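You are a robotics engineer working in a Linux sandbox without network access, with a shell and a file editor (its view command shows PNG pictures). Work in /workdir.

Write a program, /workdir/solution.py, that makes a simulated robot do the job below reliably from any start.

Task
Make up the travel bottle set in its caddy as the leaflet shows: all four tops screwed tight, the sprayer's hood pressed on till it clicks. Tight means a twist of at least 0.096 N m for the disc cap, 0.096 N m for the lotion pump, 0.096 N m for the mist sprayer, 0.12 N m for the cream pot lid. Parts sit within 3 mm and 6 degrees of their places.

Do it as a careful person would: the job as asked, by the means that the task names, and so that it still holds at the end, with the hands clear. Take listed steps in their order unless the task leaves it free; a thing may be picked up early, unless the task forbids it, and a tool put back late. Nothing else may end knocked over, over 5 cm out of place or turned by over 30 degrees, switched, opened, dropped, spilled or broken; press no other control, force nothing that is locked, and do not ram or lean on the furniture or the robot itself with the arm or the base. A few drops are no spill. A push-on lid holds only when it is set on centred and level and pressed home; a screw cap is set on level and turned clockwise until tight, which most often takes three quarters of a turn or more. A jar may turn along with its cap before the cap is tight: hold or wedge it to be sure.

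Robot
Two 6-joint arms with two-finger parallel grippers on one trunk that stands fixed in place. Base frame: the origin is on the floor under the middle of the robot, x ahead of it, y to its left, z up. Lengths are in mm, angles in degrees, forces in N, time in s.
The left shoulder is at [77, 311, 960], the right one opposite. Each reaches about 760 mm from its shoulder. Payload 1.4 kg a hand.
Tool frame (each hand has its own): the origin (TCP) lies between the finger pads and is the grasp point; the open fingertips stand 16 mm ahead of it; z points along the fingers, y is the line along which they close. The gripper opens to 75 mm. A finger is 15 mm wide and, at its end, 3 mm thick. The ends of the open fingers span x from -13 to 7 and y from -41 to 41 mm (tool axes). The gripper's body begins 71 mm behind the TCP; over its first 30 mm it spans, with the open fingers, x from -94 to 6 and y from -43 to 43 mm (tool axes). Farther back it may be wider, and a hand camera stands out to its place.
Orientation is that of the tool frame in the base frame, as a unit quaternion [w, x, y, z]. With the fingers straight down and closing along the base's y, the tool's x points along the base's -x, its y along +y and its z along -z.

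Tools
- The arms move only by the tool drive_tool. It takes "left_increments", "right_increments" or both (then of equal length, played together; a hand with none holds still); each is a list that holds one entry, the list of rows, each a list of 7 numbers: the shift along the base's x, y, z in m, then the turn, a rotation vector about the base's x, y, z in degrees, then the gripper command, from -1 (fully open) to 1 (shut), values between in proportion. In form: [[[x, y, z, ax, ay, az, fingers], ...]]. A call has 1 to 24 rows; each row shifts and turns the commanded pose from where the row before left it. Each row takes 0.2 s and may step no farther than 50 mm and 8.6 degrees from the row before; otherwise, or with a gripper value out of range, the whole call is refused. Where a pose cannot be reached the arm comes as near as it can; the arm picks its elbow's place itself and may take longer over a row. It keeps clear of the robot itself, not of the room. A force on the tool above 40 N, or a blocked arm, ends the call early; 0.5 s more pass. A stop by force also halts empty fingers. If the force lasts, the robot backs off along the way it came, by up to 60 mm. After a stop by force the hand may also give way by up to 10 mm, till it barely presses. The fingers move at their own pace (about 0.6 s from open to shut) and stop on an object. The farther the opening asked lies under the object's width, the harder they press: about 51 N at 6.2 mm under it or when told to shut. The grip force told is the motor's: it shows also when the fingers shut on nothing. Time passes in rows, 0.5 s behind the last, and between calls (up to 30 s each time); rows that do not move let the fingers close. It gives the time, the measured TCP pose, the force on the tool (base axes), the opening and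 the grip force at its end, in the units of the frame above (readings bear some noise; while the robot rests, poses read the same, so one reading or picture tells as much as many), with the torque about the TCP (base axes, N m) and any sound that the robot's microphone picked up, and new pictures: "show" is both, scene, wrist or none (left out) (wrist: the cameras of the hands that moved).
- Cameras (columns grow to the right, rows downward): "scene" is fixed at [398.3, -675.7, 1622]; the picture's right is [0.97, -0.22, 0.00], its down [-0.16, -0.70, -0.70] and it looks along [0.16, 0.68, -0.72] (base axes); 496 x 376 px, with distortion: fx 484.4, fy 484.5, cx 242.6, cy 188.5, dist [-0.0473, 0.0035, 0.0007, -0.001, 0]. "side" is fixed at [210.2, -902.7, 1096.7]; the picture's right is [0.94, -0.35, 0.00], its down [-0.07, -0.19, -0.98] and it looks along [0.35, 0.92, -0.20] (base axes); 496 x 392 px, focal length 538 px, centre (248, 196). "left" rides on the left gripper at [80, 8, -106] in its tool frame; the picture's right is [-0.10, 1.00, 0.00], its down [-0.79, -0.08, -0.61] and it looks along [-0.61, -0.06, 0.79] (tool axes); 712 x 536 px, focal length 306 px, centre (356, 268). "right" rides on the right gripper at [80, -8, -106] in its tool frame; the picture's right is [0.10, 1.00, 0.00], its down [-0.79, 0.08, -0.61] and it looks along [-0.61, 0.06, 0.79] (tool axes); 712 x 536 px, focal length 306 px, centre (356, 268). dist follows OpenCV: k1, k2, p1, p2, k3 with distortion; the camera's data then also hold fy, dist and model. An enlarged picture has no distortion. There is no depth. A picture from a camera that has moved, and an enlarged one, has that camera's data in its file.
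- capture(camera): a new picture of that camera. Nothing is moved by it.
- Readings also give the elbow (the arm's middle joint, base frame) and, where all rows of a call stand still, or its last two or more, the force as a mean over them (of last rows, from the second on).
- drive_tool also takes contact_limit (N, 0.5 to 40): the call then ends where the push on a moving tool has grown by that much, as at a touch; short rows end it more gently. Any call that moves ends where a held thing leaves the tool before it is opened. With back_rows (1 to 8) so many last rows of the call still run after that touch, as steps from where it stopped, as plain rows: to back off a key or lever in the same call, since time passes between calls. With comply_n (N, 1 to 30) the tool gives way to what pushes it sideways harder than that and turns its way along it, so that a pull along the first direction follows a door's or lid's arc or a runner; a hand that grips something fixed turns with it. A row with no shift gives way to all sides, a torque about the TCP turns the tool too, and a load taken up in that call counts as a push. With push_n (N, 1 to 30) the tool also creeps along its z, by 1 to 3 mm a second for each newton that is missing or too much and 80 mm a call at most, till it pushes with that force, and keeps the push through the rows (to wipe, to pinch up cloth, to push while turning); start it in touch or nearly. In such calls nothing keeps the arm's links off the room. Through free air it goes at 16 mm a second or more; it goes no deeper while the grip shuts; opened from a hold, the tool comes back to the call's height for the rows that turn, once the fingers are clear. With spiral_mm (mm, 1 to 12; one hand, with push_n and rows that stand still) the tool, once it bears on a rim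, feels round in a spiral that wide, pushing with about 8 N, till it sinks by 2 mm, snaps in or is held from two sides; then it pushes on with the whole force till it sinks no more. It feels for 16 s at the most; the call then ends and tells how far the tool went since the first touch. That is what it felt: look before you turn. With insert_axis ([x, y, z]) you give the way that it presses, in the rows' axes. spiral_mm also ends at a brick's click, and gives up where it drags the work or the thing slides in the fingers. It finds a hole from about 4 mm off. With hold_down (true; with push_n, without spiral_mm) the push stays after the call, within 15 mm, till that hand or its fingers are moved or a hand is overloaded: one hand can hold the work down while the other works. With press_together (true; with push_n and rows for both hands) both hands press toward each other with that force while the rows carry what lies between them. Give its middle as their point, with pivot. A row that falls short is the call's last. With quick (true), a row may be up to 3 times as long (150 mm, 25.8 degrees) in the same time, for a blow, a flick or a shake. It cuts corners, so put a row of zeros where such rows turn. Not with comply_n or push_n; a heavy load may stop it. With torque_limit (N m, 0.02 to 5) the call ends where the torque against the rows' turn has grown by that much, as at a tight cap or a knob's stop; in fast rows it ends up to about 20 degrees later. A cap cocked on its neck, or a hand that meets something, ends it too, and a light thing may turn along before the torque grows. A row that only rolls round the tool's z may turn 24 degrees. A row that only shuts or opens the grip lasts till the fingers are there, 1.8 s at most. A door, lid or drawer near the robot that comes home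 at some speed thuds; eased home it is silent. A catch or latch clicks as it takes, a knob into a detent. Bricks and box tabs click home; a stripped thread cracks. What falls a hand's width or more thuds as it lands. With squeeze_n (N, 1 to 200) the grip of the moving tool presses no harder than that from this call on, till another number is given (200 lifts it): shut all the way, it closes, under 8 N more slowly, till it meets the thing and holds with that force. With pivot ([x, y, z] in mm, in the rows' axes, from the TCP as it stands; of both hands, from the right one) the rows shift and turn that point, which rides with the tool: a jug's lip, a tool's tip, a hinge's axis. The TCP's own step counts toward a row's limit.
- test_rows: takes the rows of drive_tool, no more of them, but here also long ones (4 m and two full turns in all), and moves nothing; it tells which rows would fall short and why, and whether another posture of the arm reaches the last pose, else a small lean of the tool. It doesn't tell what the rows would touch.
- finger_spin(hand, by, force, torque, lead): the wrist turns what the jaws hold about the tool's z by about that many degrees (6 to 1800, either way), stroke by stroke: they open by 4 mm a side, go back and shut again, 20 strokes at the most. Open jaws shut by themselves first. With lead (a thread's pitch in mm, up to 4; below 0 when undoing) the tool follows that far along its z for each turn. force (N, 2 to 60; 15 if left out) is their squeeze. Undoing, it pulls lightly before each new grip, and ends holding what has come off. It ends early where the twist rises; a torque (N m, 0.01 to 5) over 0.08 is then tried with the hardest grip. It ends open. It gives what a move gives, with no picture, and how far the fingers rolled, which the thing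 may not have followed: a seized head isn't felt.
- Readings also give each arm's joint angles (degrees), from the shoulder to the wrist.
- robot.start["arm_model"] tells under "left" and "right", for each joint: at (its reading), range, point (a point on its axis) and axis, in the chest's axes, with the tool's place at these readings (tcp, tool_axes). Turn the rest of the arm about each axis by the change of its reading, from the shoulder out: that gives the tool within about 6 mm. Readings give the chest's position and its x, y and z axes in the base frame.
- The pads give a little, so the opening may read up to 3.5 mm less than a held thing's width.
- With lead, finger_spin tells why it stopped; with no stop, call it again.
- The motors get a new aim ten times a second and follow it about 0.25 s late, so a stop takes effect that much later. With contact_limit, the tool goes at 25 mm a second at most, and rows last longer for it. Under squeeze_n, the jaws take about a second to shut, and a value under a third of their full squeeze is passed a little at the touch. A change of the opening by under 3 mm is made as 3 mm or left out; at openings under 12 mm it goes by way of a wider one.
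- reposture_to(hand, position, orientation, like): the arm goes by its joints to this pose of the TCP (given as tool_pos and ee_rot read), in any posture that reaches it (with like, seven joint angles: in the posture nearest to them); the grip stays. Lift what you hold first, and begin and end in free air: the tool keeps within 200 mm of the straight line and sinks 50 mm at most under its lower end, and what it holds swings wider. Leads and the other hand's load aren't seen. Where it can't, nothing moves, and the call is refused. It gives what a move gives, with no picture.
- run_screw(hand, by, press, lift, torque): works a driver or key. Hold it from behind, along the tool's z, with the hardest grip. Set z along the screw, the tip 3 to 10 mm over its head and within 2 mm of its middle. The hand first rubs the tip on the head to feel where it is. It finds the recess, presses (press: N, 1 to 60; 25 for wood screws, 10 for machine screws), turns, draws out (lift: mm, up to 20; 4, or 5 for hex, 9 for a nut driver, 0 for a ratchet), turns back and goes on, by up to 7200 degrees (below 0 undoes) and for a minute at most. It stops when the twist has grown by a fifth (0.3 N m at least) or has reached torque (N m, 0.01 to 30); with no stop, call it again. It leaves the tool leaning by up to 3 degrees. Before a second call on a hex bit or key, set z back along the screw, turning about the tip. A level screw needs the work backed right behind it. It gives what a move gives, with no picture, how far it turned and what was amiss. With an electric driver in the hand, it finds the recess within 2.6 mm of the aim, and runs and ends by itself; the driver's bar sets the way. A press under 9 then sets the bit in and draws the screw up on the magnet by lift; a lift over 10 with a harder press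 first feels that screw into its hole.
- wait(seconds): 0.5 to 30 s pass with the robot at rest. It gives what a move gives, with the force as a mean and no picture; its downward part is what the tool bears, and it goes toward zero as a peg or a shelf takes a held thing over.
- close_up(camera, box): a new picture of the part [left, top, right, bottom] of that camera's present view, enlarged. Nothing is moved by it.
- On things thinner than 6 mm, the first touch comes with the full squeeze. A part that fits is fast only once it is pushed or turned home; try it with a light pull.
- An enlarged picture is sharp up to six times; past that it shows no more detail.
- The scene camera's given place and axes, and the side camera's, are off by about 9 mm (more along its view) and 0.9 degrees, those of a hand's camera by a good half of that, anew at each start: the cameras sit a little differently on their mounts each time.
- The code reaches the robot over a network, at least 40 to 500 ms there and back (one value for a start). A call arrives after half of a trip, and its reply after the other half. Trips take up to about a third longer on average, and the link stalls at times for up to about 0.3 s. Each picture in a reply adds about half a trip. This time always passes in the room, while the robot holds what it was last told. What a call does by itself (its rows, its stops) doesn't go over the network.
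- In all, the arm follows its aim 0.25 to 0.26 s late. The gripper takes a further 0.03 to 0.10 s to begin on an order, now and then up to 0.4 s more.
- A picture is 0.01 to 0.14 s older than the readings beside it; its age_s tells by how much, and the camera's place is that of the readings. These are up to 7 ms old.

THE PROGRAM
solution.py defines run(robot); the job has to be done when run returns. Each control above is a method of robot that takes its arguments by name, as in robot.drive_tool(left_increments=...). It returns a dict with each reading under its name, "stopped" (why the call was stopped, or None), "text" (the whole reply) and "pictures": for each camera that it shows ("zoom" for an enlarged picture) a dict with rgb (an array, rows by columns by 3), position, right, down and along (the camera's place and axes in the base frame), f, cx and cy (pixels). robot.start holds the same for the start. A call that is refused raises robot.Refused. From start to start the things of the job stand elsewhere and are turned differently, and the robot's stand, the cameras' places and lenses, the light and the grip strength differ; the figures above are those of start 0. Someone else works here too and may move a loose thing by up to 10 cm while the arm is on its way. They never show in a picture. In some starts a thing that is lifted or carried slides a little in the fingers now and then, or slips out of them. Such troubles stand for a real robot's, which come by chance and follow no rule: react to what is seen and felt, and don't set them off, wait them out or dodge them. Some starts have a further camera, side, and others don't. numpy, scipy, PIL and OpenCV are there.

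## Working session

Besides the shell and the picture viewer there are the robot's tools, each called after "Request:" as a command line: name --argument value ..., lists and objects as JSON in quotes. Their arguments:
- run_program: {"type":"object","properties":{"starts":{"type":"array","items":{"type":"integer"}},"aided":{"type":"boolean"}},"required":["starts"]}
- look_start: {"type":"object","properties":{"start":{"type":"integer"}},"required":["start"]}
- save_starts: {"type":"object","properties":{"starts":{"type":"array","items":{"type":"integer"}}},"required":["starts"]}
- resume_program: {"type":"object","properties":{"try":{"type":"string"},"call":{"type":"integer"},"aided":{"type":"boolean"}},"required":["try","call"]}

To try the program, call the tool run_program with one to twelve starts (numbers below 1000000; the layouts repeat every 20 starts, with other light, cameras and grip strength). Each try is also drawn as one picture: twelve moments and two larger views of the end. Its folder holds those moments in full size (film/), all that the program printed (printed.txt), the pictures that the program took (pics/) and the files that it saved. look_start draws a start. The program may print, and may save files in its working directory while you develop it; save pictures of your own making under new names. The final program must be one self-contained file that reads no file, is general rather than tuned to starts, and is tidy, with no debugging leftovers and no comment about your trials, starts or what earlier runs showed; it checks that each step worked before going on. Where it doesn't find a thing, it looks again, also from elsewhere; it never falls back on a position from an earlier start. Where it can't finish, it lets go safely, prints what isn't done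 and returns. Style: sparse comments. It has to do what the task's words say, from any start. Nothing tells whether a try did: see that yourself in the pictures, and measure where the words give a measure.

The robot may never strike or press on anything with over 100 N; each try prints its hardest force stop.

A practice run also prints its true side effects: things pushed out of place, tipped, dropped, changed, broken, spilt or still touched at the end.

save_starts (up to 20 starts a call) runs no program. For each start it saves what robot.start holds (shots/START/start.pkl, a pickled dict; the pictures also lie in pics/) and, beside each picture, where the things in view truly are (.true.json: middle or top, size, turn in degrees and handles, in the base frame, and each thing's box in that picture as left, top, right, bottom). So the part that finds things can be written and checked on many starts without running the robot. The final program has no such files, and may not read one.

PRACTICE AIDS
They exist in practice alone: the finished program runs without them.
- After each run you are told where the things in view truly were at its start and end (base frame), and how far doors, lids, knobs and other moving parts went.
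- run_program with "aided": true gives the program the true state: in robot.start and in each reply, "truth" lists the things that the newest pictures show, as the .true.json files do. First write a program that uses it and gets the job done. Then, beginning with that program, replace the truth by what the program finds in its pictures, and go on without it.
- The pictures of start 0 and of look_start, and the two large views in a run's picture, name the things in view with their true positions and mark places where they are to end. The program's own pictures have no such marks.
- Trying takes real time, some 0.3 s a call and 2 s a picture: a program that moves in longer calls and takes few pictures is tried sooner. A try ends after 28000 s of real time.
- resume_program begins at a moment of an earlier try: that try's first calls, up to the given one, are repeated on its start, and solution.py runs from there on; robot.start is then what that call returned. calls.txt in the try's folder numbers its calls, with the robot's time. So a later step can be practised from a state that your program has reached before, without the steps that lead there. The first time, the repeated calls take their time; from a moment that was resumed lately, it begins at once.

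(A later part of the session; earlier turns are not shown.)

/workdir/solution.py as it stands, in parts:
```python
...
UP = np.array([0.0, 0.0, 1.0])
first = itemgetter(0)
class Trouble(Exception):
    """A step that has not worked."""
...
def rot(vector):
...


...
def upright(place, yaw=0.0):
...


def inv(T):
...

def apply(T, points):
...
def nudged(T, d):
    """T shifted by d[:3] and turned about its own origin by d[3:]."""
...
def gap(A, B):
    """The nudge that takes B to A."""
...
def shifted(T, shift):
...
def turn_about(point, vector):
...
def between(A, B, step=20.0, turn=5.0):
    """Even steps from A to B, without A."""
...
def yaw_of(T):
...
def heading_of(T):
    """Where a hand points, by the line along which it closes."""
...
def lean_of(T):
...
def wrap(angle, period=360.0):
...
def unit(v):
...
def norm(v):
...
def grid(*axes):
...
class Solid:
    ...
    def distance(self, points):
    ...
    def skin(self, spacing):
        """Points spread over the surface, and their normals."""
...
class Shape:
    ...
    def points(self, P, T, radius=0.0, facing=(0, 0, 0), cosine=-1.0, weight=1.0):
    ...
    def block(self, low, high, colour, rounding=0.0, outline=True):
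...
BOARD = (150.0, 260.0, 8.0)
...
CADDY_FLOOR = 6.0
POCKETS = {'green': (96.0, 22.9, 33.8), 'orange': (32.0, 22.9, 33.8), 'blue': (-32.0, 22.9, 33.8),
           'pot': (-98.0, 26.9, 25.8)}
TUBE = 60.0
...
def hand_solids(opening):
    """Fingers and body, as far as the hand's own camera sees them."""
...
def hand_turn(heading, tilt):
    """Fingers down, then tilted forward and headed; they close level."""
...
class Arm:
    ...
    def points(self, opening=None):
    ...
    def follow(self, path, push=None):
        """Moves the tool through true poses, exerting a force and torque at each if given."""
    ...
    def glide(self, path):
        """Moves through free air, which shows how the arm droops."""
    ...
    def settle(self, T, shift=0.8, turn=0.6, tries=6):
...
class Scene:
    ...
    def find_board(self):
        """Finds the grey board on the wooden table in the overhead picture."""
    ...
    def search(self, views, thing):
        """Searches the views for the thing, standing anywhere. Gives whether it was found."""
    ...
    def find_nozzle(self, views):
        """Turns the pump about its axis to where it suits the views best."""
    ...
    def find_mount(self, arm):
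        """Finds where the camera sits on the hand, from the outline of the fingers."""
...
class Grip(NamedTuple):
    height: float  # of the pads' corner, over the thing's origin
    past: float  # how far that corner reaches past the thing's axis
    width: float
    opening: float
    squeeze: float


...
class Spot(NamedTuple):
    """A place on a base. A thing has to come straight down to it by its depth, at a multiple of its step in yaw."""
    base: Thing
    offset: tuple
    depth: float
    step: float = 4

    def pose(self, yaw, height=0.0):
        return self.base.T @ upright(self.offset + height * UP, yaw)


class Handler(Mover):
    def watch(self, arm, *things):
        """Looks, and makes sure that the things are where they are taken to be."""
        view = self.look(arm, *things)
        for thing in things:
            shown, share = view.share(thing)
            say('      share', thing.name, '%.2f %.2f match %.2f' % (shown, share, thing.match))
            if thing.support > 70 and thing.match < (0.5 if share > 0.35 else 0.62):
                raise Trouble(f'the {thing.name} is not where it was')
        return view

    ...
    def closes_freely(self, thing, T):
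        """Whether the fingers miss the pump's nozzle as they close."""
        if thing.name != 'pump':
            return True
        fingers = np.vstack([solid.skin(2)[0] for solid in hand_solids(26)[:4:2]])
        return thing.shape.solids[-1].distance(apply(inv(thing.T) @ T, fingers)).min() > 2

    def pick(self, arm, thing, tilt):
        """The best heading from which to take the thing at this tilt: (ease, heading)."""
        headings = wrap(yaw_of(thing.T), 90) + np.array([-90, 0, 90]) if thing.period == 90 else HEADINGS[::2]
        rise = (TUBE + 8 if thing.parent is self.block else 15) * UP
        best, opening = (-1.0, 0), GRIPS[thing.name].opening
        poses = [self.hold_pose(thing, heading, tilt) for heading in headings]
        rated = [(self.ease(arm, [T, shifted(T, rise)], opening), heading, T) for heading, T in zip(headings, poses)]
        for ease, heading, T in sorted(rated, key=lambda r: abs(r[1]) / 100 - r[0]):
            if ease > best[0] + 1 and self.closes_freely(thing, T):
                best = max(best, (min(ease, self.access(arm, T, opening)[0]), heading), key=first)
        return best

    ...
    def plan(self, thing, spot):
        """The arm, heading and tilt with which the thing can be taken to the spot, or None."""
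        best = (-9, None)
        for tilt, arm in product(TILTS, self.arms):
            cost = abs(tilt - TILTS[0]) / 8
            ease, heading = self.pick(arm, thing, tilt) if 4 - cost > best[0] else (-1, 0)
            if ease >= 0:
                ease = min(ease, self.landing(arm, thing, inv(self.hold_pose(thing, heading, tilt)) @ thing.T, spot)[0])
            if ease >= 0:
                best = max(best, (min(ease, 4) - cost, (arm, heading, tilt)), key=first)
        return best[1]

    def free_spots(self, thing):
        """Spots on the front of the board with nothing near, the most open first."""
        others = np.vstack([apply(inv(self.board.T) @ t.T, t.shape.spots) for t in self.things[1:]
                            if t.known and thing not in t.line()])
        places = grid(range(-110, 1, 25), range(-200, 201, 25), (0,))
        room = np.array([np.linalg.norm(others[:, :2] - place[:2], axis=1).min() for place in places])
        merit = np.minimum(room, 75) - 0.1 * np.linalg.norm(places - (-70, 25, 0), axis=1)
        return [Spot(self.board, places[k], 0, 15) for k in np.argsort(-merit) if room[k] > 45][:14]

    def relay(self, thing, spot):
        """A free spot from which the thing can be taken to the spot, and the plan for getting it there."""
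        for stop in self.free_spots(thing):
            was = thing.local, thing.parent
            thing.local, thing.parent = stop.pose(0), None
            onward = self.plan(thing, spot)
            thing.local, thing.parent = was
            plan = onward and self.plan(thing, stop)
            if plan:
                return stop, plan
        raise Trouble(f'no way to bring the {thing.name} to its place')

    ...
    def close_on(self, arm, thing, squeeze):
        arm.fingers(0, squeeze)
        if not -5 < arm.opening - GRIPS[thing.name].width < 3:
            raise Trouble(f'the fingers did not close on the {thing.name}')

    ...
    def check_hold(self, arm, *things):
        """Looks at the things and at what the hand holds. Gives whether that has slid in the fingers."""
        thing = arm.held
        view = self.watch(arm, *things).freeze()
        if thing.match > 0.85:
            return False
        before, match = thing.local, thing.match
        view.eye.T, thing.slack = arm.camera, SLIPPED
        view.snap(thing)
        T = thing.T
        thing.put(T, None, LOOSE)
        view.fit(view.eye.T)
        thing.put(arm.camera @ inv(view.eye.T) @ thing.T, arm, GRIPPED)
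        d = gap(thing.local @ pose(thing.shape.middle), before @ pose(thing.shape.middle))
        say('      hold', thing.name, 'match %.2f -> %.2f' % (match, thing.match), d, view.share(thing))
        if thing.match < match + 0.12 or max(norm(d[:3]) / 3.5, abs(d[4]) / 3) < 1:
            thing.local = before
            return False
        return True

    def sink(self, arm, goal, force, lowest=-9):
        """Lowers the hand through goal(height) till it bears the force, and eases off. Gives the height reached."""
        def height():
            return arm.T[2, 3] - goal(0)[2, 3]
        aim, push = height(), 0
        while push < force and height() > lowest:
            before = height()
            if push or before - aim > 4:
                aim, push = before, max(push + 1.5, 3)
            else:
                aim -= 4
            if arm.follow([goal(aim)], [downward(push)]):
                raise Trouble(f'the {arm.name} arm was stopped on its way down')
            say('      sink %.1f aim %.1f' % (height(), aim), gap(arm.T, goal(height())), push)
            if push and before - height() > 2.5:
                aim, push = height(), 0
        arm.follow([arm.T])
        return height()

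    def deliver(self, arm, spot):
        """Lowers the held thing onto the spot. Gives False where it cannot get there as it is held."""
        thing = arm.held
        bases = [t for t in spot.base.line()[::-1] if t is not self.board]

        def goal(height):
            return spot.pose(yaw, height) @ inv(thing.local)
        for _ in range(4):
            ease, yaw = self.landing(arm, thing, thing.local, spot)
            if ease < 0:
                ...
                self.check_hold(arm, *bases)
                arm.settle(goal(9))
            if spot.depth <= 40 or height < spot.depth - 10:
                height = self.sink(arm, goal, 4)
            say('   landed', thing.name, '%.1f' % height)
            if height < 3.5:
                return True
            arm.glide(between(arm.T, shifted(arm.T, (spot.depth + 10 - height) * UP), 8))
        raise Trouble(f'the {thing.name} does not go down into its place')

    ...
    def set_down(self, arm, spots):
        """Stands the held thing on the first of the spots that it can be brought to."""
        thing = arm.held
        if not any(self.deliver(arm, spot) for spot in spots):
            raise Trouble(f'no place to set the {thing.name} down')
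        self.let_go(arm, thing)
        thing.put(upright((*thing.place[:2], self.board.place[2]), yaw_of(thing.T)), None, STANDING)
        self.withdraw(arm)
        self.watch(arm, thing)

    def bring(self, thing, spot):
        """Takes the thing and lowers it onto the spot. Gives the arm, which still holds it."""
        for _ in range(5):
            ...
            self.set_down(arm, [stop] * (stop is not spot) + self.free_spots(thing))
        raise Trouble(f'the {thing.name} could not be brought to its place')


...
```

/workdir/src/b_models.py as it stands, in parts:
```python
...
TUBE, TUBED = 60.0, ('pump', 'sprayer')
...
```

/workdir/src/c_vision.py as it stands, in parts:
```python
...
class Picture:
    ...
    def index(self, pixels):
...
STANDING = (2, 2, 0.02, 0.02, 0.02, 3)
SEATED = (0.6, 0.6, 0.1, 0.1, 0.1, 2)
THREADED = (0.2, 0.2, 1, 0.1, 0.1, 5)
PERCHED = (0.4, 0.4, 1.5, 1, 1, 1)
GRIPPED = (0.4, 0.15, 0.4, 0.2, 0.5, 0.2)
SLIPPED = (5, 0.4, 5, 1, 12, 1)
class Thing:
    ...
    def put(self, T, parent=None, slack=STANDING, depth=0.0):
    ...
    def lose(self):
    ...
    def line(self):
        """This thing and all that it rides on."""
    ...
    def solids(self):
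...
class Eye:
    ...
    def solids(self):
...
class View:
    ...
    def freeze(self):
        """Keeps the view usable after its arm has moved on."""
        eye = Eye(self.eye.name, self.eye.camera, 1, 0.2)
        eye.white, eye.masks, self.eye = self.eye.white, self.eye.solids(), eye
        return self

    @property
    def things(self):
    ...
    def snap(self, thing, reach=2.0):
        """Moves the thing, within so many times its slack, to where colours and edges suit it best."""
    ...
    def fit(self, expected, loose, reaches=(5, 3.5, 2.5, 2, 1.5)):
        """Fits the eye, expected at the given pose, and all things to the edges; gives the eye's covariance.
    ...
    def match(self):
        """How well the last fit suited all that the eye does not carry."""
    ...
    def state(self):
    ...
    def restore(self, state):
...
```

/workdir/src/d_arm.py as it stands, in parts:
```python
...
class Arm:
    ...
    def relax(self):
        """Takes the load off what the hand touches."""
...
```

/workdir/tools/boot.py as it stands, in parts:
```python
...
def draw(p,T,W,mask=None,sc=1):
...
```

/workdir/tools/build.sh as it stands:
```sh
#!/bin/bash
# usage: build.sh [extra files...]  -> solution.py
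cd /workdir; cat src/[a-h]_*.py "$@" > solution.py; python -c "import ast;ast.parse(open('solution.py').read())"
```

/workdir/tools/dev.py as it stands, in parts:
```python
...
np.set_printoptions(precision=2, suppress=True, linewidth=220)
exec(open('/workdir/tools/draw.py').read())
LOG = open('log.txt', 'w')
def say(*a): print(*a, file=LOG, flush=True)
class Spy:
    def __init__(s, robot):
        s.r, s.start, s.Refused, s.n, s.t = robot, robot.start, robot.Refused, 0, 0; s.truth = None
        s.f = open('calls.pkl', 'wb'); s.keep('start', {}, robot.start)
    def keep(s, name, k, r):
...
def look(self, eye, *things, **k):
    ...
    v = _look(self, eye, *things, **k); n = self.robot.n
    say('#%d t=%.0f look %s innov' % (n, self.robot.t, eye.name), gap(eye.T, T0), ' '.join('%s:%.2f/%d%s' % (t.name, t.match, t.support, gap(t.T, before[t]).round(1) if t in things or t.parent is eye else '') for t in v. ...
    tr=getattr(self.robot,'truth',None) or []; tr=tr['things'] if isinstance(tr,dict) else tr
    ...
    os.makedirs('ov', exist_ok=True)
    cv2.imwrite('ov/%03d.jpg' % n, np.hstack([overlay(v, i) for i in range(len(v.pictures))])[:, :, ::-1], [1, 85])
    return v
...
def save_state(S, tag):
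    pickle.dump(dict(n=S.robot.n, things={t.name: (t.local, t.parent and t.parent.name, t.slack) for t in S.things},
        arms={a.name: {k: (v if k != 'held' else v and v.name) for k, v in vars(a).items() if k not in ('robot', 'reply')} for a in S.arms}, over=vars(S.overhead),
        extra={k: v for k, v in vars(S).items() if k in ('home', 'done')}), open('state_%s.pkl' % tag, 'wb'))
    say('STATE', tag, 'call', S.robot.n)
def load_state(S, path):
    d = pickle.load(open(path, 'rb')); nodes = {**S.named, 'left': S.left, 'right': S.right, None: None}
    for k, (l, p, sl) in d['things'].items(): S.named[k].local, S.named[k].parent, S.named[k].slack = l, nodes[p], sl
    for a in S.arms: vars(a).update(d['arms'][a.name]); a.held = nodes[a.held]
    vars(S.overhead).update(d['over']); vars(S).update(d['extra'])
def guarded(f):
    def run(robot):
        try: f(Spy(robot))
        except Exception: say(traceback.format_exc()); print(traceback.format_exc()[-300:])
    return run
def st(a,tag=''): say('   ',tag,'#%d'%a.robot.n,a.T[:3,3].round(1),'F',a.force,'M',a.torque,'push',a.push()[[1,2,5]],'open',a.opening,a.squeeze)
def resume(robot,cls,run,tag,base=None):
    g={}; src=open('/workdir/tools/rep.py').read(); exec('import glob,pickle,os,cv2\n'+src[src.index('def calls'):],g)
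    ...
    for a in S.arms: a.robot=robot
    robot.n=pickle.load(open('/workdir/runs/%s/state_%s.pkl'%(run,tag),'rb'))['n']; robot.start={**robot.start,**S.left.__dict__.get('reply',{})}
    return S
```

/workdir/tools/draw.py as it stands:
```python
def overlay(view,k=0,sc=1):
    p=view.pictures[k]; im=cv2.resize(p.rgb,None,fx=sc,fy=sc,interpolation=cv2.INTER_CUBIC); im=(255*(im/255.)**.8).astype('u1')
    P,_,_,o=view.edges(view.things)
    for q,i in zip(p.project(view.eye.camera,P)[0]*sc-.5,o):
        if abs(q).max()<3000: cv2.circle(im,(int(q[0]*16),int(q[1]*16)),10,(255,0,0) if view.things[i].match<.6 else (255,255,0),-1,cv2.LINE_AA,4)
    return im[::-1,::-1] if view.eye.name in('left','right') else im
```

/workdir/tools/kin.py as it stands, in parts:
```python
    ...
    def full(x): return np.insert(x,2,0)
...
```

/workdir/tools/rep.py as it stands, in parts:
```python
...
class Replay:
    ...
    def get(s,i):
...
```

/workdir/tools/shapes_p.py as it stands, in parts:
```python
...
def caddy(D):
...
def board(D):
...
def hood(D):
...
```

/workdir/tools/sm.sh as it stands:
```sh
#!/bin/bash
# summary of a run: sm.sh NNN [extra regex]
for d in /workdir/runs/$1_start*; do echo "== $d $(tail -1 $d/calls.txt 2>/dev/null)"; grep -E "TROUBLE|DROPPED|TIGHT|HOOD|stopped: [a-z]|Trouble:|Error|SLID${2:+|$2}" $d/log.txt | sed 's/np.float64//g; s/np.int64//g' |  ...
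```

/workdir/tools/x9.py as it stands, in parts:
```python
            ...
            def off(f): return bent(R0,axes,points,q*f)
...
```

```bash
cd /workdir && python - <<'E'
p='src/c_vision.py'; s=open(p).read()
a='''        eye.white, eye.masks, self.eye = self.eye.white, self.eye.solids(), eye
        return self
'''
b='''        eye.white, eye.masks = self.eye.white, self.eye.solids() + (self.eye.held.solids() if self.eye.held else [])
        self.eye, self.all = eye, [t for t in self.all if not isinstance(t.parent, Arm)]
        return self
'''
assert a in s; s=s.replace(a,b); open(p,'w').write(s)
E
cat > src/f_motion.py <<'E'


# ---------------------------------------------------------------- moving among the things

PAD_CORNER = np.array([6.7, 0.0, 16.0])
# Where a hand looks at the board from: x, y, z, heading and tilt.
LOOKOUTS = (((-165, 130, 230, -20, 12), (-60, 150, 200, -20, 18), (-130, 60, 190, 5, 30)),
            ((-190, 20, 220, 0, 20), (-110, 240, 200, -45, 25), (-20, 70, 200, -15, 40)))


def grip_pose(place, heading, tilt, height, past):
    """The tool's pose with the pads' lowest corner so high over a place, and so far past it."""
    R = hand_turn(heading, tilt)
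    return pose(place + height * UP + past * rot(UP * heading)[:, 0] - R @ PAD_CORNER, R)


def ahead(T):
    """The level direction in which a hand points."""
    return rot(UP * heading_of(T))[:, 0]


class Mover(Scene):

    def extent(self, arm, T, opening=None, load=True):
        """Points all over the hand, and over what it holds, at a pose."""
        P = arm.points(opening)
        if arm.held and load:
            tube = grid((0,), (0,), range(-int(TUBE) * (arm.held.name in TUBED), 1, 6))
            P = np.vstack([P, apply(arm.held.local, np.vstack([arm.held.shape.spots, arm.held.shape.corners, tube]))])
        return apply(T, P)

    def clearance(self, arm, T, opening=None, load=True):
        """The least gap between the hand, with what it holds, and anything else."""
        P = self.extent(arm, T, opening, load)
        least = min(40.0, P[:, 2].min() - self.board.place[2] + BOARD[2])
        for thing in self.things:
            if thing.known and arm not in thing.line():
                Q = apply(inv(thing.T), P)
                Q = Q[((Q > thing.shape.corners.min(0) - least) & (Q < thing.shape.corners.max(0) + least)).all(1)]
                if len(Q):
                    least = min([least] + [solid.distance(Q).min() for solid in thing.shape.solids])
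        return least

    def ease(self, arm, poses, opening):
        """How comfortably the hand, without its load, takes these poses; below 0 it cannot."""
        ease = 10.0
        for T in poses:
            ease = min(ease, arm.room(T) - 3)
            if ease >= 0:
                ease = min(ease, 3 * (self.clearance(arm, T, opening, load=False) - 2))
            if ease < 0:
                break
        return ease

    def access(self, arm, T, opening):
        """How comfortably the open hand gets to a pose and away, and the pose that it comes from."""
        ease, back = self.ease(arm, [T], opening), -ahead(T)
        stands = [shifted(T, shift) for shift in (-55 * T[:3, 2], 45 * UP + 20 * back, 55 * back + 15 * UP, 55 * UP)]
        best = (-99, stands[0])
        for k, stand in enumerate(stands):
            if ease - k / 2 > best[0]:
                way = self.ease(arm, between(T, stand, 12), opening)
                best = max(best, (min(ease, way) - k / 2, stand), key=first)
        return best

    def raised(self, arm, T, height):
        """The pose moved up, and back as far as the reach asks, till hand and load are so high over the board."""
        lift = max(0.0, self.board.place[2] + height - self.extent(arm, T)[:, 2].min())
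        poses = [shifted(T, lift * UP - back * ahead(T)) for back in range(0, 121, 20)]
        return next((pose_ for pose_ in poses if arm.room(pose_) > 0), poses[-1])

    def route(self, arm, goal, straight):
        """The lowest clear way to the goal: straight if that is allowed, or up, across and down."""
        start = arm.T
        lifts = [None] * straight + [0, 15, 30, 50, 75, 100, 130]
        for margin in (14, 7):
            ends = [(min(margin, self.clearance(arm, T) - 1.5), T[:3, 3]) for T in (start, goal)]
            for lift, back in product(lifts, (0, 40, 90)):
                stops = [start, goal]
                if lift is not None:
                    z = max(start[2, 3], goal[2, 3]) + lift
                    stops[1:1] = [shifted(T, (z - T[2, 3]) * UP - back * ahead(T)) for T in stops]
                path = [T for a, b in zip(stops, stops[1:]) if norm(gap(a, b)) > 1 for T in between(a, b)]
                needs = [min([margin] + [least + 0.15 * norm(T[:3, 3] - end) for least, end in ends]) for T in path]
                if all(self.clearance(arm, T) >= need and arm.room(T) > -3 for T, need in zip(path, needs)):
                    return path
        raise Trouble(f'no clear way for the {arm.name} arm')

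    def travel(self, arm, goal, straight=True):
        path = self.route(arm, goal, straight)
        if path:
            arm.glide(path)

    def park(self, arm):
        goal = pose(arm.shoulder + (310, 70 * arm.sign, 20), hand_turn(0, 60))
        if norm(gap(goal, arm.T)) > 40:
            self.travel(arm, goal, straight=False)

    def make_way(self, arm):
        self.park(self.right if arm is self.left else self.left)

    def calibrate(self):
        """Finds each camera's seat on its hand, and the board."""
        stands = ((330, 60, 30, 70), (270, 130, 60, 85), (330, 0, 70, 50))

        def go(arm, x, y, z, tilt):
            arm.glide(between(arm.T, pose(arm.shoulder + (x, y * arm.sign, z), hand_turn(0, tilt)), 30, 6))
        for arm in self.arms:
            if not any(go(arm, *stand) or self.find_mount(arm) for stand in stands):
                raise Trouble(f"the {arm.name} hand's fingers were not seen")
        for stand in stands[1:] + stands[:1]:
            if self.find_board():
                return
            for arm in self.arms:
                go(arm, *stand)
        raise Trouble('the board was not found')

    def overview(self, lookouts):
        """Views of the whole board, by both hands."""
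        views = []
        for arm in sorted(self.arms, key=lambda arm: abs(arm.T[1, 3])):
            self.make_way(arm)
            for x, y, z, heading, tilt in lookouts:
                place = apply(self.board.T, (x, y * arm.sign, z))
                self.travel(arm, self.raised(arm, pose(place, hand_turn(heading * arm.sign, tilt)), 150), False)
                views.append(self.look(arm).freeze())
        return views

    def review(self, views):
        """Forgets the things that the views do not show where they are taken to be."""
        totals = {thing: np.zeros(4) for thing in views[0].things[1:]}
        for view in views:
            view.fit(view.eye.T, totals)
            for thing, total in totals.items():
                shown, share = view.share(thing)
                total += shown, shown * share, thing.support, thing.support * thing.match
        say('   review', *['%s %.2f/%.1f %.2f/%d' % (t.name, v[1] / (v[0] + .01), v[0], v[3] / (v[2] + 1), v[2]) for t, v in totals.items()])
        for thing, (shown, gain, support, hits) in totals.items():
            colour, edges = (gain + 0.1) / (shown + 0.5), (hits + 30) / (support + 50)
            if thing.known and (edges < 0.35 if thing.rest is not None else edges + colour / 2 < 0.6):
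                thing.lose()

    def survey(self):
        """Finds all things that are not where they were last seen."""
        views = []
        for lookouts in LOOKOUTS:
            views += self.overview(lookouts)
            self.review(views)
            for thing in self.things[1:]:
                if thing.local is None and (thing.name not in TUBED or self.block.known):
                    if self.search(views, thing) and thing.name == 'pump':
                        self.find_nozzle(views)
            self.review(views)
            missing = [thing.name for thing in self.things if not thing.known]
            if not missing:
                return
        raise Trouble('not found: ' + ', '.join(missing))
E
cat > src/g_handle.py <<'E'


# ---------------------------------------------------------------- taking, carrying and setting down

class Grip(NamedTuple):
    height: float  # of the pads' corner, over the thing's origin
    past: float  # how far that corner reaches past the thing's axis
    width: float
    opening: float
    squeeze: float


GRIPS = {'green': Grip(42, 8, 34, 58, 30), 'orange': Grip(42, 8, 34, 58, 30), 'blue': Grip(42, 8, 34, 58, 30),
         'pot': Grip(27, 8, 42, 62, 30), 'disc': Grip(4, 2, 25.5, 46, 20), 'lid': Grip(4, 2, 42, 58, 20),
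         'pump': Grip(4, 0, 26, 50, 20), 'sprayer': Grip(4, 2, 26, 46, 20), 'hood': Grip(9, 2, 26, 46, 8)}
TILTS = (50, 56, 44, 62, 38, 70, 30, 76, 20)
HEADINGS = np.arange(-112, 113, 4)


def downward(force):
    return np.array([0, 0, -force, 0, 0, 0.0])


class Spot(NamedTuple):
    """A place on a base. A thing has to come straight down to it by its depth, at a multiple of its step in yaw.

    With a drop, the thing is let go that high over the place.
    """
    base: Thing
    offset: np.ndarray
    depth: float
    step: float = 4
    drop: float = 0

    def pose(self, yaw, height=0.0):
        return self.base.T @ upright(self.offset + height * UP, yaw)


class Handler(Mover):

    def watch(self, arm, *things, least=0.45):
        """Looks, and makes sure that the things are where they are taken to be."""
        view = self.look(arm, *things)
        for thing in things:
            if thing.support > 60 and thing.match < least and view.share(thing)[1] < 0.35:
                say('      share', thing.name, '%.2f %.2f match %.2f' % (*view.share(thing), thing.match))
                raise Trouble(f'the {thing.name} is not where it was')
        return view

    def hold_pose(self, thing, heading, tilt):
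        grip = GRIPS[thing.name]
        if thing.period == 90:
            heading += wrap(yaw_of(thing.T) - heading, 90)
        return grip_pose(thing.place, heading, tilt, grip.height, grip.past)

    def closes_freely(self, thing, T):
        """Whether the fingers miss the pump's nozzle as they close."""
        if thing.name != 'pump':
            return True
        fingers = np.vstack([solid.skin(2)[0] for solid in hand_solids(26)[:4:2]])
        return thing.shape.solids[-1].distance(apply(inv(thing.T) @ T, fingers)).min() > 2

    def pick(self, arm, thing, tilt):
        """The best heading from which to take the thing at this tilt: (ease, heading)."""
        headings = wrap(yaw_of(thing.T), 90) + np.array([-90, 0, 90]) if thing.period == 90 else HEADINGS[::2]
        best, opening, rise = (-1.0, 0), GRIPS[thing.name].opening, (thing.depth + 12) * UP
        poses = [self.hold_pose(thing, heading, tilt) for heading in headings]
        rated = [(self.ease(arm, [T, shifted(T, rise)], opening), heading, T) for heading, T in zip(headings, poses)]
        for ease, heading, T in sorted(rated, key=lambda r: abs(r[1]) / 100 - r[0]):
            if ease > best[0] + 1 and self.closes_freely(thing, T):
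                best = max(best, (min(ease, self.access(arm, T, opening)[0]), heading), key=first)
        return best

    def landing(self, arm, thing, local, spot):
        """The best yaw for the thing, held like this, at the spot: (ease, yaw). Tops get room to turn clockwise."""
        opening, best, was = GRIPS[thing.name].opening, (-1.0, 0), (thing.local, thing.parent)
        thing.parent = None
        for yaw in np.arange(0, 360, spot.step):
            thing.local = spot.pose(yaw, spot.drop)
            T = thing.local @ inv(local)
            if abs(heading_of(T)) < 115:
                ease = self.ease(arm, [T, shifted(T, (max(spot.depth - spot.drop, 0) + 12) * UP)], opening)
                bonus = 0.01 * heading_of(T) if spot.base in self.things[3:] else -0.01 * abs(heading_of(T))
                if ease >= 0 and min(ease, 5) + bonus > best[0]:
                    ease = min(ease, self.access(arm, T, opening)[0])
                    if ease >= 0:
                        best = max(best, (max(0, min(ease, 5) + bonus), yaw), key=first)
        thing.local, thing.parent = was
        return best

    def plan(self, thing, spot):
        """The arm, heading and tilt with which the thing can be taken to the spot, or None."""
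        best = (-9, None)
        for tilt, arm in product(TILTS, self.arms):
            cost = abs(tilt - TILTS[0]) / 8
            ease, heading = self.pick(arm, thing, tilt) if 4 - cost > best[0] else (-1, 0)
            if ease >= 0:
                ease = min(ease, self.landing(arm, thing, inv(self.hold_pose(thing, heading, tilt)) @ thing.T, spot)[0])
            if ease >= 0:
                best = max(best, (min(ease, 4) - cost, (arm, heading, tilt)), key=first)
        return best[1]

    def free_spots(self, thing):
        """Spots on the front of the board with nothing near, the most open first."""
        others = np.vstack([apply(inv(self.board.T) @ t.T, t.shape.spots) for t in self.things[1:]
                            if t.known and thing not in t.line()])
        places = grid(range(-110, 1, 25), range(-200, 201, 25), (0,))
        room = np.array([np.linalg.norm(others[:, :2] - place[:2], axis=1).min() for place in places])
        merit = np.minimum(room, 75) - 0.1 * np.linalg.norm(places - (-70, 25, 0), axis=1)
        return [Spot(self.board, places[k], 0, 15) for k in np.argsort(-merit) if room[k] > 45][:14]

    def relay(self, thing, spot):
        """A free spot from which the thing can be taken to the spot, and the plan for getting it there."""
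        for stop in self.free_spots(thing) if thing.name not in TUBED else ():
            was = thing.local, thing.parent
            thing.local, thing.parent = stop.pose(0), None
            onward = self.plan(thing, spot)
            thing.local, thing.parent = was
            plan = onward and self.plan(thing, stop)
            if plan:
                return stop, plan
        raise Trouble(f'no way to bring the {thing.name} to its place')

    def approach(self, arm, thing, heading, tilt):
        """Brings the open fingers round the thing, looking at it on the way."""
        opening = GRIPS[thing.name].opening

        def stand():
            return self.access(arm, self.hold_pose(thing, heading, tilt), opening)[1]
        self.make_way(arm)
        arm.fingers(opening)
        above = self.raised(arm, stand(), thing.shape.corners[:, 2].max() + 10)
        self.travel(arm, above, straight=False)
        self.watch(arm, *thing.line()[::-1], least=0.45 if thing.parent else 0.6)
        if norm(gap(stand(), arm.T)) > 12:
            self.travel(arm, stand())
            self.watch(arm, thing)
        arm.glide(between(arm.T, self.hold_pose(thing, heading, tilt), 10, 3))
        self.watch(arm, thing)
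        arm.settle(self.hold_pose(thing, heading, tilt))

    def close_on(self, arm, thing, squeeze):
        """Shuts the fingers on the thing, anew if the hand has strayed meanwhile."""
        goal, grip = arm.T, GRIPS[thing.name]
        for last in (False, False, True):
            arm.fingers(0, squeeze)
            if not self.grips(arm, thing):
                raise Trouble(f'the fingers did not close on the {thing.name}')
            say('      closed', thing.name, arm.opening, gap(arm.T, goal))
            if last or norm(gap(arm.T, goal)[:3]) < 4:
                return
            self.open(arm, thing)
            arm.settle(goal)

    @staticmethod
    def grips(arm, thing):
        return -5 < arm.opening - GRIPS[thing.name].width < 3

    @staticmethod
    def open(arm, thing):
        arm.relax()
        arm.fingers(GRIPS[thing.name].opening)
        arm.held = None

    def take(self, thing, arm, heading, tilt):
        """Grips the thing and lifts it free. The pads centre it and square it up."""
        self.approach(arm, thing, heading, tilt)
        self.close_on(arm, thing, GRIPS[thing.name].squeeze)
        if thing.parent is self.block:
            self.holes[thing] = Spot(self.block, thing.local[:3, 3], TUBE)
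        local = inv(arm.T) @ thing.T
        axis = unit(local[:3, 2] * (1, 0, 1))
        level = np.c_[np.cross((0, 1, 0), axis), (0, 1, 0), axis]
        yaw = yaw_of(level.T @ local[:3, :3])
        yaw -= wrap(yaw, 90) * (thing.period == 90)
        thing.seat(arm, pose(local[:3, 3] * (1, 0, 1), level @ rot(UP * yaw)), GRIPPED)
        arm.held = thing
        arm.glide(between(arm.T, shifted(arm.T, (thing.depth + 12) * UP), 8))

    def check_hold(self, arm, *things):
        """Looks at the things and at what the hand holds. Gives whether that has slid in the fingers."""
        thing = arm.held
        if not self.grips(arm, thing):
            raise Trouble(f'the {thing.name} has slipped out of the fingers')
        view, middle = self.watch(arm, *things), pose(thing.shape.middle)
        held, best = view.state(), (thing.match + 0.1, None)
        if thing.match > 0.8 and norm(gap(thing.local @ middle, thing.rest @ middle)) < 2:
            return False
        if thing.match > 0.8:
            best = (thing.match - 0.03, None)
        thing.slack = SLIPPED
        for turn in (None, 0, 18, -18):
            if best[1] is None or best[0] < 0.85:
                if turn is not None:
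                    thing.local = turn_about(np.zeros(3), (0, turn, 0)) @ thing.rest
                    view.snap(thing, 1.3)
                view.fit(arm.T, ())
                say('      hold', thing.name, turn, 'match %.2f -> %.2f' % (held[1][self.things.index(thing)][1], thing.match), gap(thing.local @ middle, thing.rest @ middle))
                if thing.match > max(best[0], 0.68) and thing.support > 40:
                    best = (thing.match, thing.local)
                view.restore(held)
        thing.slack = GRIPPED
        if best[1] is None or norm(gap(best[1] @ middle, thing.rest @ middle)) < 2.5:
            return False
        say('SLID', thing.name, gap(best[1] @ middle, thing.rest @ middle))
        thing.seat(arm, best[1], GRIPPED)
        return True

    def sink(self, arm, goal, force, lowest=-9):
        """Lowers the hand through goal(height) till it bears the force, and eases off. Gives the height reached."""
        def height():
            return arm.T[2, 3] - goal(0)[2, 3]
        aim, push = height(), 0
        while push < force and height() > lowest:
            before = height()
            if push or before - aim > 4:
                aim, push = before, max(push + 1.5, 3)
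            else:
                aim -= 4
            if arm.follow([goal(aim)], [downward(push)]):
                raise Trouble(f'the {arm.name} arm was stopped on its way down')
            say('      sink %.1f aim %.1f' % (height(), aim), gap(arm.T, goal(height())), push)
            if push and before - height() > 2.5:
                aim, push = height(), 0
        arm.relax()
        return height()

    def deliver(self, arm, spot):
        """Lowers the held thing onto the spot. Gives False where it cannot get there as it is held."""
        thing = arm.held
        bases = [t for t in spot.base.line()[::-1] if t is not self.board]
        aims = [0, 0, 2, -2, 3.5, -3.5]  # a camera is least sure along its view, so later tries differ along it

        def goal(height):
            T = spot.pose(yaw, height) @ inv(thing.local)
            return shifted(T, aims[0] * ahead(T))

        def stays_at(height):
            if norm(gap(goal(height), arm.T)) > 15:
                self.travel(arm, goal(height))
            else:
                arm.settle(goal(height), tries=2)
            return not self.check_hold(arm, *bases)
        for _ in range(10):
            ease, yaw = self.landing(arm, thing, thing.local, spot)
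            if ease < 0:
                return False
            top = max(spot.depth, spot.drop)
            if not (stays_at(top + 12) and stays_at(top + 5)):
                continue
            arm.settle(goal(top + 3))
            height = 0
            if spot.depth > 40:
                height = self.sink(arm, goal, 1, spot.depth - 10)
                if height < spot.depth - 10:
                    arm.glide(between(arm.T, goal(max(spot.drop, 22)), 6))
                    if spot.drop == 0 and self.check_hold(arm, *bases):
                        arm.glide(between(arm.T, shifted(arm.T, (spot.depth - 10) * UP), 8))
                        continue
                    arm.settle(goal(max(spot.drop, 18)))
                    height = 0
            if not height and spot.drop:
                arm.settle(goal(spot.drop))
            elif not height:
                height = self.sink(arm, goal, 4)
            say('   landed', thing.name, '%.1f' % height, aims[0])
            if not self.grips(arm, thing):
                raise Trouble(f'the {thing.name} has slipped out of the fingers')
            if height < 3.2:
                return True
            arm.glide(between(arm.T, shifted(arm.T, (spot.depth + 10 - height) * UP), 8))
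            aims.append(aims.pop(0))
        raise Trouble(f'the {thing.name} does not go down into its place')

    def withdraw(self, arm):
        arm.glide(between(arm.T, self.access(arm, arm.T, arm.opening)[1], 10))

    def set_down(self, arm, *stops):
        """Stands the held thing on the board, or in its hole in the block, to be gripped anew."""
        thing = arm.held
        spots = [self.holes[thing]] if thing.name in TUBED else [*stops, *self.free_spots(thing)]
        drops = (0, 8, 18, 30) if thing.name in TUBED else (0, 4, 8)
        spot = next((spot for drop in drops for spot in spots if self.deliver(arm, spot._replace(drop=drop))), None)
        if spot is None:
            raise Trouble(f'no place to set the {thing.name} down')
        self.open(arm, thing)
        yaw = yaw_of(thing.T)
        if thing.name in TUBED:
            thing.put(upright(spot.pose(0)[:3, 3], yaw), self.block, STANDING, TUBE)
        else:
            thing.put(upright((*thing.place[:2], self.board.place[2]), yaw))
        self.withdraw(arm)
        self.watch(arm, thing)

    def bring(self, thing, spot):
        """Takes the thing, unless a hand has it, and lowers it onto the spot. Gives the arm, which still holds it."""
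        for _ in range(6):
            arm, stop = thing.parent, spot
            if arm not in self.arms:
                plan = self.plan(thing, spot)
                if not plan:
                    stop, plan = self.relay(thing, spot)
                arm = plan[0]
                say('PLAN', thing.name, arm.name, plan[1:], stop.base.name, stop.offset)
                self.take(thing, *plan)
                self.check_hold(arm)
            self.make_way(arm)
            if stop is spot and self.deliver(arm, spot):
                thing.depth = spot.depth
                return arm
            self.set_down(arm, *[stop] * (stop is not spot))
        raise Trouble(f'the {thing.name} could not be brought to its place')

    def retreat(self, arm):
        """Gets the hand, with what it still holds, up and out from among the things."""
        if arm.held and not self.grips(arm, arm.held):
            say('DROPPED', arm.held.name)
            arm.held.lose()
            arm.held = None
        arm.relax()
        if arm.held:
            lifts = [shifted(arm.T, lift * UP) for lift in range(0, 81, 10)]
            arm.glide(between(arm.T, next((T for T in lifts if self.clearance(arm, T) > 8), lifts[-1]), 8))
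        elif self.clearance(arm, arm.T) < 15:
            if arm.grip == 0 and arm.opening > 5:
                arm.fingers(arm.opening + 18)
            self.withdraw(arm)
        self.travel(arm, self.raised(arm, arm.T, 130), straight=False)
E
cat > src/h_job.py <<'E'


# ---------------------------------------------------------------- the job

class Thread(NamedTuple):
    flask: str
    start: float  # the top's height on the flask when it is set on
    depth: float
    tilt: float  # of the hand that turns it
    tight: float  # N m


THREADS = {'disc': Thread('green', 82.8, 6, 50, 0.096), 'pump': Thread('orange', 82.8, 6 + TUBE, 60, 0.096),
           'sprayer': Thread('blue', 82.8, 6 + TUBE, 50, 0.096), 'lid': Thread('pot', 45, 6, 50, 0.12)}
PITCH = 3.0
HOOD_SET, HOOD_HOME = 18.4, 17.4  # heights on the sprayer
STEPS = ('green', 'orange', 'blue', 'pot', 'disc', 'pump', 'sprayer', 'hood', 'lid')


class Job(Handler):

    def __init__(self, robot):
        super().__init__(robot)
        self.holes, self.done = {}, set()

    def seat(self, thing):
        """Puts a bottle or the pot into its pocket."""
        y, _, top = POCKETS[thing.name]
        if thing.parent is not self.caddy:
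            spot = Spot(self.caddy, np.array([0, y, CADDY_FLOOR]), top - CADDY_FLOOR, 90)
            arm = self.bring(thing, spot)
            self.open(arm, thing)
            thing.seat(self.caddy, upright(spot.offset), SEATED)
            self.withdraw(arm)
            self.watch(arm, self.caddy, thing)

    def swing(self, top):
        """The arm, the tilt and the run of headings that give the longest stroke on the top."""
        best = (0, None)
        for tilt, arm in product(TILTS[:6], self.arms):
            run = []
            for heading in HEADINGS:
                clear = self.ease(arm, [self.hold_pose(top, heading, tilt)], GRIPS[top.name].opening) > 2
                run = run + [heading] if clear else []
                best = max(best, (4 * len(run) - 2 * abs(tilt - THREADS[top.name].tilt), (arm, tilt, run)), key=first)
        if best[0] < 8:
            raise Trouble(f'no room to turn the {top.name}')
        return best[1]

    def stroke(self, arm, top, readings):
        """Turns the held top clockwise as far as the hand has room. Gives the angle, and whether it is tight.

        The twist is read against the usual reading of earlier strokes. Twice the least twist means
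        that the thread is at its end; a lesser one that lasts means that the caddy turns along.
        """
        start, axis, least = arm.T, top.parent.place, THREADS[top.name].tight
        turned, twists, tight = 0, [0, 0], False

        def goal(angle):
            return shifted(turn_about(axis, -angle * UP) @ start, -PITCH * angle / 360 * UP)
        while not tight:
            step = 2.5 if max(twists[-2:]) > 0.07 or len(twists) < 4 else 15
            angles = list(takewhile(lambda angle: self.ease(arm, [goal(angle)], GRIPS[top.name].opening) >= 0,
                                    turned + np.arange(2.5, step + 1, 2.5)))
            if not angles:
                break
            turned, path = angles[-1], [goal(angle) for angle in angles[::-2][::-1]]
            if arm.follow(path, [downward(2)] * len(path)):
                raise Trouble(f'the {arm.name} arm was stopped while turning the {top.name}')
            twists.append(arm.twist - np.median(readings))
            readings.append(arm.twist)
            tight = np.mean(twists[-2:]) > least + 0.11 or len(twists) > 14 and np.median(twists[-14:]) > least + 0.03 and min(twists[-14:]) > 0.06
        say('   stroke', top.name, turned, np.array(twists[2:]), 'base %.2f' % np.median(readings), arm.opening)
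        self.open(arm, top)
        top.seat(top.parent, nudged(top.local, (0, 0, -PITCH * turned / 360, 0, 0, -turned)), THREADED)
        return turned, tight

    def regrip(self, top, arm, tilt, run):
        """Grips the top at the start of the swing."""
        heading = next((h for h in run[:0:-1] if self.closes_freely(top, self.hold_pose(top, h, tilt))), None)
        if heading is None:
            raise Trouble(f'no grip on the {top.name}')
        if norm(arm.T[:3, 3] - top.place) > 45:
            self.approach(arm, top, heading, tilt)
        else:
            headings = np.linspace(heading_of(arm.T), heading, 2 + int(abs(heading - heading_of(arm.T)) / 7))[1:]
            arm.glide([self.hold_pose(top, h, tilt) for h in headings])
            self.watch(arm, self.caddy, top)
            arm.settle(self.hold_pose(top, heading, tilt))
        top.rest = upright(top.local[2, 3] * UP, yaw_of(top.local))
        say('   height %.1f' % top.local[2, 3], 'yaw %.0f' % yaw_of(top.local), 'caddy', self.caddy.place, '%.1f' % yaw_of(self.caddy.T))
        self.close_on(arm, top, 40)

    def screw(self, top):
        """Sets a top on its flask and screws it on, till a fresh grip finds it tight as well."""
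        thread = THREADS[top.name]
        flask, readings, total, tight = self.named[thread.flask], [0.05] * 3, 0, False
        if top.parent is not flask:
            arm = self.bring(top, Spot(flask, thread.start * UP, thread.depth))
            save_state(self, top.name + '_on')
            top.seat(flask, upright(thread.start * UP, yaw_of(inv(flask.T) @ top.T)), THREADED)
            arm.held = None
            total = self.stroke(arm, top, readings)[0]
            self.withdraw(arm)
            self.watch(arm, *top.line()[::-1])
        arm, tilt, run = self.swing(top)
        say('SWING', arm.name, tilt, run[0], run[-1])
        for _ in range(60):
            self.regrip(top, arm, tilt, run)
            was_tight, (turned, tight) = tight, self.stroke(arm, top, readings)
            total += turned
            if tight and was_tight or total > 1200:
                break
        self.withdraw(arm)
        self.watch(arm, *top.line()[::-1])
        say('TIGHT', top.name, tight, total, 'height %.1f' % top.local[2, 3], 'caddy', self.caddy.place, yaw_of(self.caddy.T))
        if not tight or top.local[2, 3] > thread.start - 1.5:
            raise Trouble(f'the {top.name} does not screw down')

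    def cover(self, hood):
        """Sets the hood on the sprayer and presses it home."""
        sprayer = self.named['sprayer']
        if hood.parent is not sprayer:
            arm = self.bring(hood, Spot(sprayer, HOOD_SET * UP, 36.2 - HOOD_SET))
            self.open(arm, hood)
            hood.seat(sprayer, upright(HOOD_SET * UP), PERCHED)
            self.withdraw(arm)
            self.watch(arm, self.caddy, hood)
            save_state(self, 'hood_on')
        self.press(hood)

    def press(self, hood):
        """Presses on the middle of the hood with the shut fingertips, harder each time, till it clicks."""
        def goal(height, heading, tilt):
            return grip_pose(hood.place, heading, tilt, hood.shape.corners[:, 2].max() + height, 0)

        def merit(arm, heading, tilt):
            ease = self.ease(arm, [goal(height, heading, tilt) for height in (4, 20)], 0)
            bearing = np.degrees(np.arctan2(*(hood.place - arm.shoulder)[1::-1]))
            return min(ease, 4) - tilt / 3 - abs(heading - bearing) / 5 - 100 * (ease < 1)
        arm, *stance = best = max(product(self.arms, HEADINGS, range(30, 71, 4)), key=lambda choice: merit(*choice))
        if merit(*best) < -99:
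            raise Trouble('the hood is out of reach')
        say('PRESS', arm.name, stance)
        self.make_way(arm)
        arm.fingers(0, 20)
        push = np.r_[0.08 * ahead(goal(0, *stance)) - UP, 0, 0, 0]
        for force in (17, 20, 23, 26):
            self.travel(arm, goal(14, *stance))
            self.watch(arm, self.caddy, hood)
            say('   hood', hood.local[:3, 3], lean_of(hood.T))
            arm.settle(goal(4, *stance))
            touch = goal(self.sink(arm, lambda height: goal(height, *stance), 3) - 0.5, *stance)
            forces = [*np.linspace(0, force, 10)[1:], *[force] * 4, *np.linspace(force, 0, 6)[1:]]
            arm.follow([touch] * len(forces), [f * push for f in forces])
            clicked = 'snap' in arm.heard or 'click' in arm.heard
            say('   press', force, gap(arm.T, touch), arm.heard)
            arm.glide(between(arm.T, goal(14, *stance), 8))
            if clicked:
                hood.seat(hood.parent, upright(HOOD_HOME * UP), PERCHED)
                self.withdraw(arm)
                self.watch(arm, self.caddy, hood)
                say('HOOD', hood.local[:3, 3], lean_of(hood.T))
                return
        raise Trouble('the hood does not click')

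    def attempt(self, name):
        """Does a step. After a trouble it backs off, looks everything over, and goes on from what it finds."""
        step = self.seat if name in POCKETS else self.screw if name in THREADS else self.cover
        for tries_left in range(4, -1, -1):
            try:
                step(self.named[name])
                self.done.add(name)
                save_state(self, name)
                return
            except Trouble as trouble:
                say('TROUBLE', name, trouble)
                if not tries_left:
                    raise
            for arm in self.arms:
                self.retreat(arm)
            self.survey()

    def work(self):
        self.calibrate()
        self.survey()
        for name in STEPS:
            self.attempt(name)

    def stand_down(self):
        """Sets down whatever a hand holds, and takes the hands away."""
        for arm in self.arms if self.board.known else ():
            try:
                self.retreat(arm)
                if arm.held:
                    self.set_down(arm)
                self.park(arm)
            except Trouble as trouble:
                print(f'The {arm.name} hand is not clear: {trouble}.')


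def run(robot):
    job = Job(robot)
    try:
        job.work()
    except (Trouble, robot.Refused) as trouble:
        print(f'Stopped: {trouble}.')
    job.stand_down()
    undone = [name for name in STEPS if name not in job.done]
    print('Not done: ' + ', '.join(undone) + '.' if undone else 'The set is made up.')
E
python - <<'E'
p='/workdir/tools/dev.py'; s=open(p).read()
s=s.replace("np.hstack([overlay(v, i) for i in range(len(v.pictures))])[:, :, ::-1]","overlay(v)[:, :, ::-1]")
s=s.replace("' '.join('%s:%.2f/%d%s'","'all %.2f' % v.match(), ' '.join('%s:%.2f/%d%s'")
s=s.replace("(t.local, t.parent and t.parent.name, t.slack) for","(t.local, t.parent and t.parent.name, t.slack, t.rest, t.depth) for")
s=s.replace(", over=vars(S.overhead),\n        extra={k: v for k, v in vars(S).items() if k in ('home', 'done')})",",\n        done=S.done, holes={t.name: h.offset for t, h in S.holes.items()})")
s=s.replace("for k, (l, p, sl) in d['things'].items(): S.named[k].local, S.named[k].parent, S.named[k].slack = l, nodes[p], sl","for k, (l, p, sl, r, dp) in d['things'].items(): t = S.named[k]; t.local, t.parent, t.slack, t.rest, t.depth = l, nodes[p], sl, r, dp")
s=s.replace("vars(S.overhead).update(d['over']); vars(S).update(d['extra'])","S.done = d['done']; S.holes = {S.named[k]: Spot(S.block, o, TUBE) for k, o in d['holes'].items()}")
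s=s.replace("def st(a,tag=''): say('   ',tag,'#%d'%a.robot.n,a.T[:3,3].round(1),'F',a.force,'M',a.torque,'push',a.push()[[1,2,5]],'open',a.opening,a.squeeze)\n","")
s=s.replace("; robot.start={**robot.start,**S.left.__dict__.get('reply',{})}","")
s=s.replace("except Exception: say(traceback.format_exc()); print(traceback.format_exc()[-300:])","except Exception: say(traceback.format_exc()); print(traceback.format_exc()[-200:])")
s=s.replace("def say(*a): print(*a, file=LOG, flush=True)","def say(*a): print(*a, file=LOG, flush=True)\n_print = print\ndef print(*a, **k):\n    _print(*a, **k)\n    if 'file' not in k: _print('PRINT', *a, file=LOG, flush=True)")
open(p,'w').write(s)
p='/workdir/tools/draw.py'; s=open(p).read(); s=s.replace("def overlay(view,k=0,sc=1):","def overlay(view,sc=1):").replace("view.pictures[k]","view.picture"); open(p,'w').write(s)
open('/workdir/tools/full.py','w').write("run = guarded(run)\n")
p='/workdir/tools/sm.sh'; s=open(p).read(); s=s.replace("TROUBLE|","PRINT|TROUBLE|"); open(p,'w').write(s)
E
tools/build.sh tools/dev.py tools/full.py && python -m pyflakes solution.py 2>&1 | head
```

```text
python3.13: No module named pyflakes
```

```bash
cd /workdir && python - <<'E'
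p='src/h_job.py'; s=open(p).read()
s=s.replace("""            readings.append(arm.twist)
            tight = np.mean(twists[-2:]) > least + 0.11 or len(twists) > 14 and np.median(twists[-14:]) > least + 0.03 and min(twists[-14:]) > 0.06
""","""            if twists[-1] < 0.08:
                readings.append(arm.twist)
            lasting = min(twists[-14:]) > 0.06 and np.median(twists[-14:]) > least + 0.03
            tight = lasting or np.mean(twists[-2:]) > least + 0.11
""")
open(p,'w').write(s)
E
tools/build.sh tools/dev.py tools/full.py
```

```text
(no output)
```

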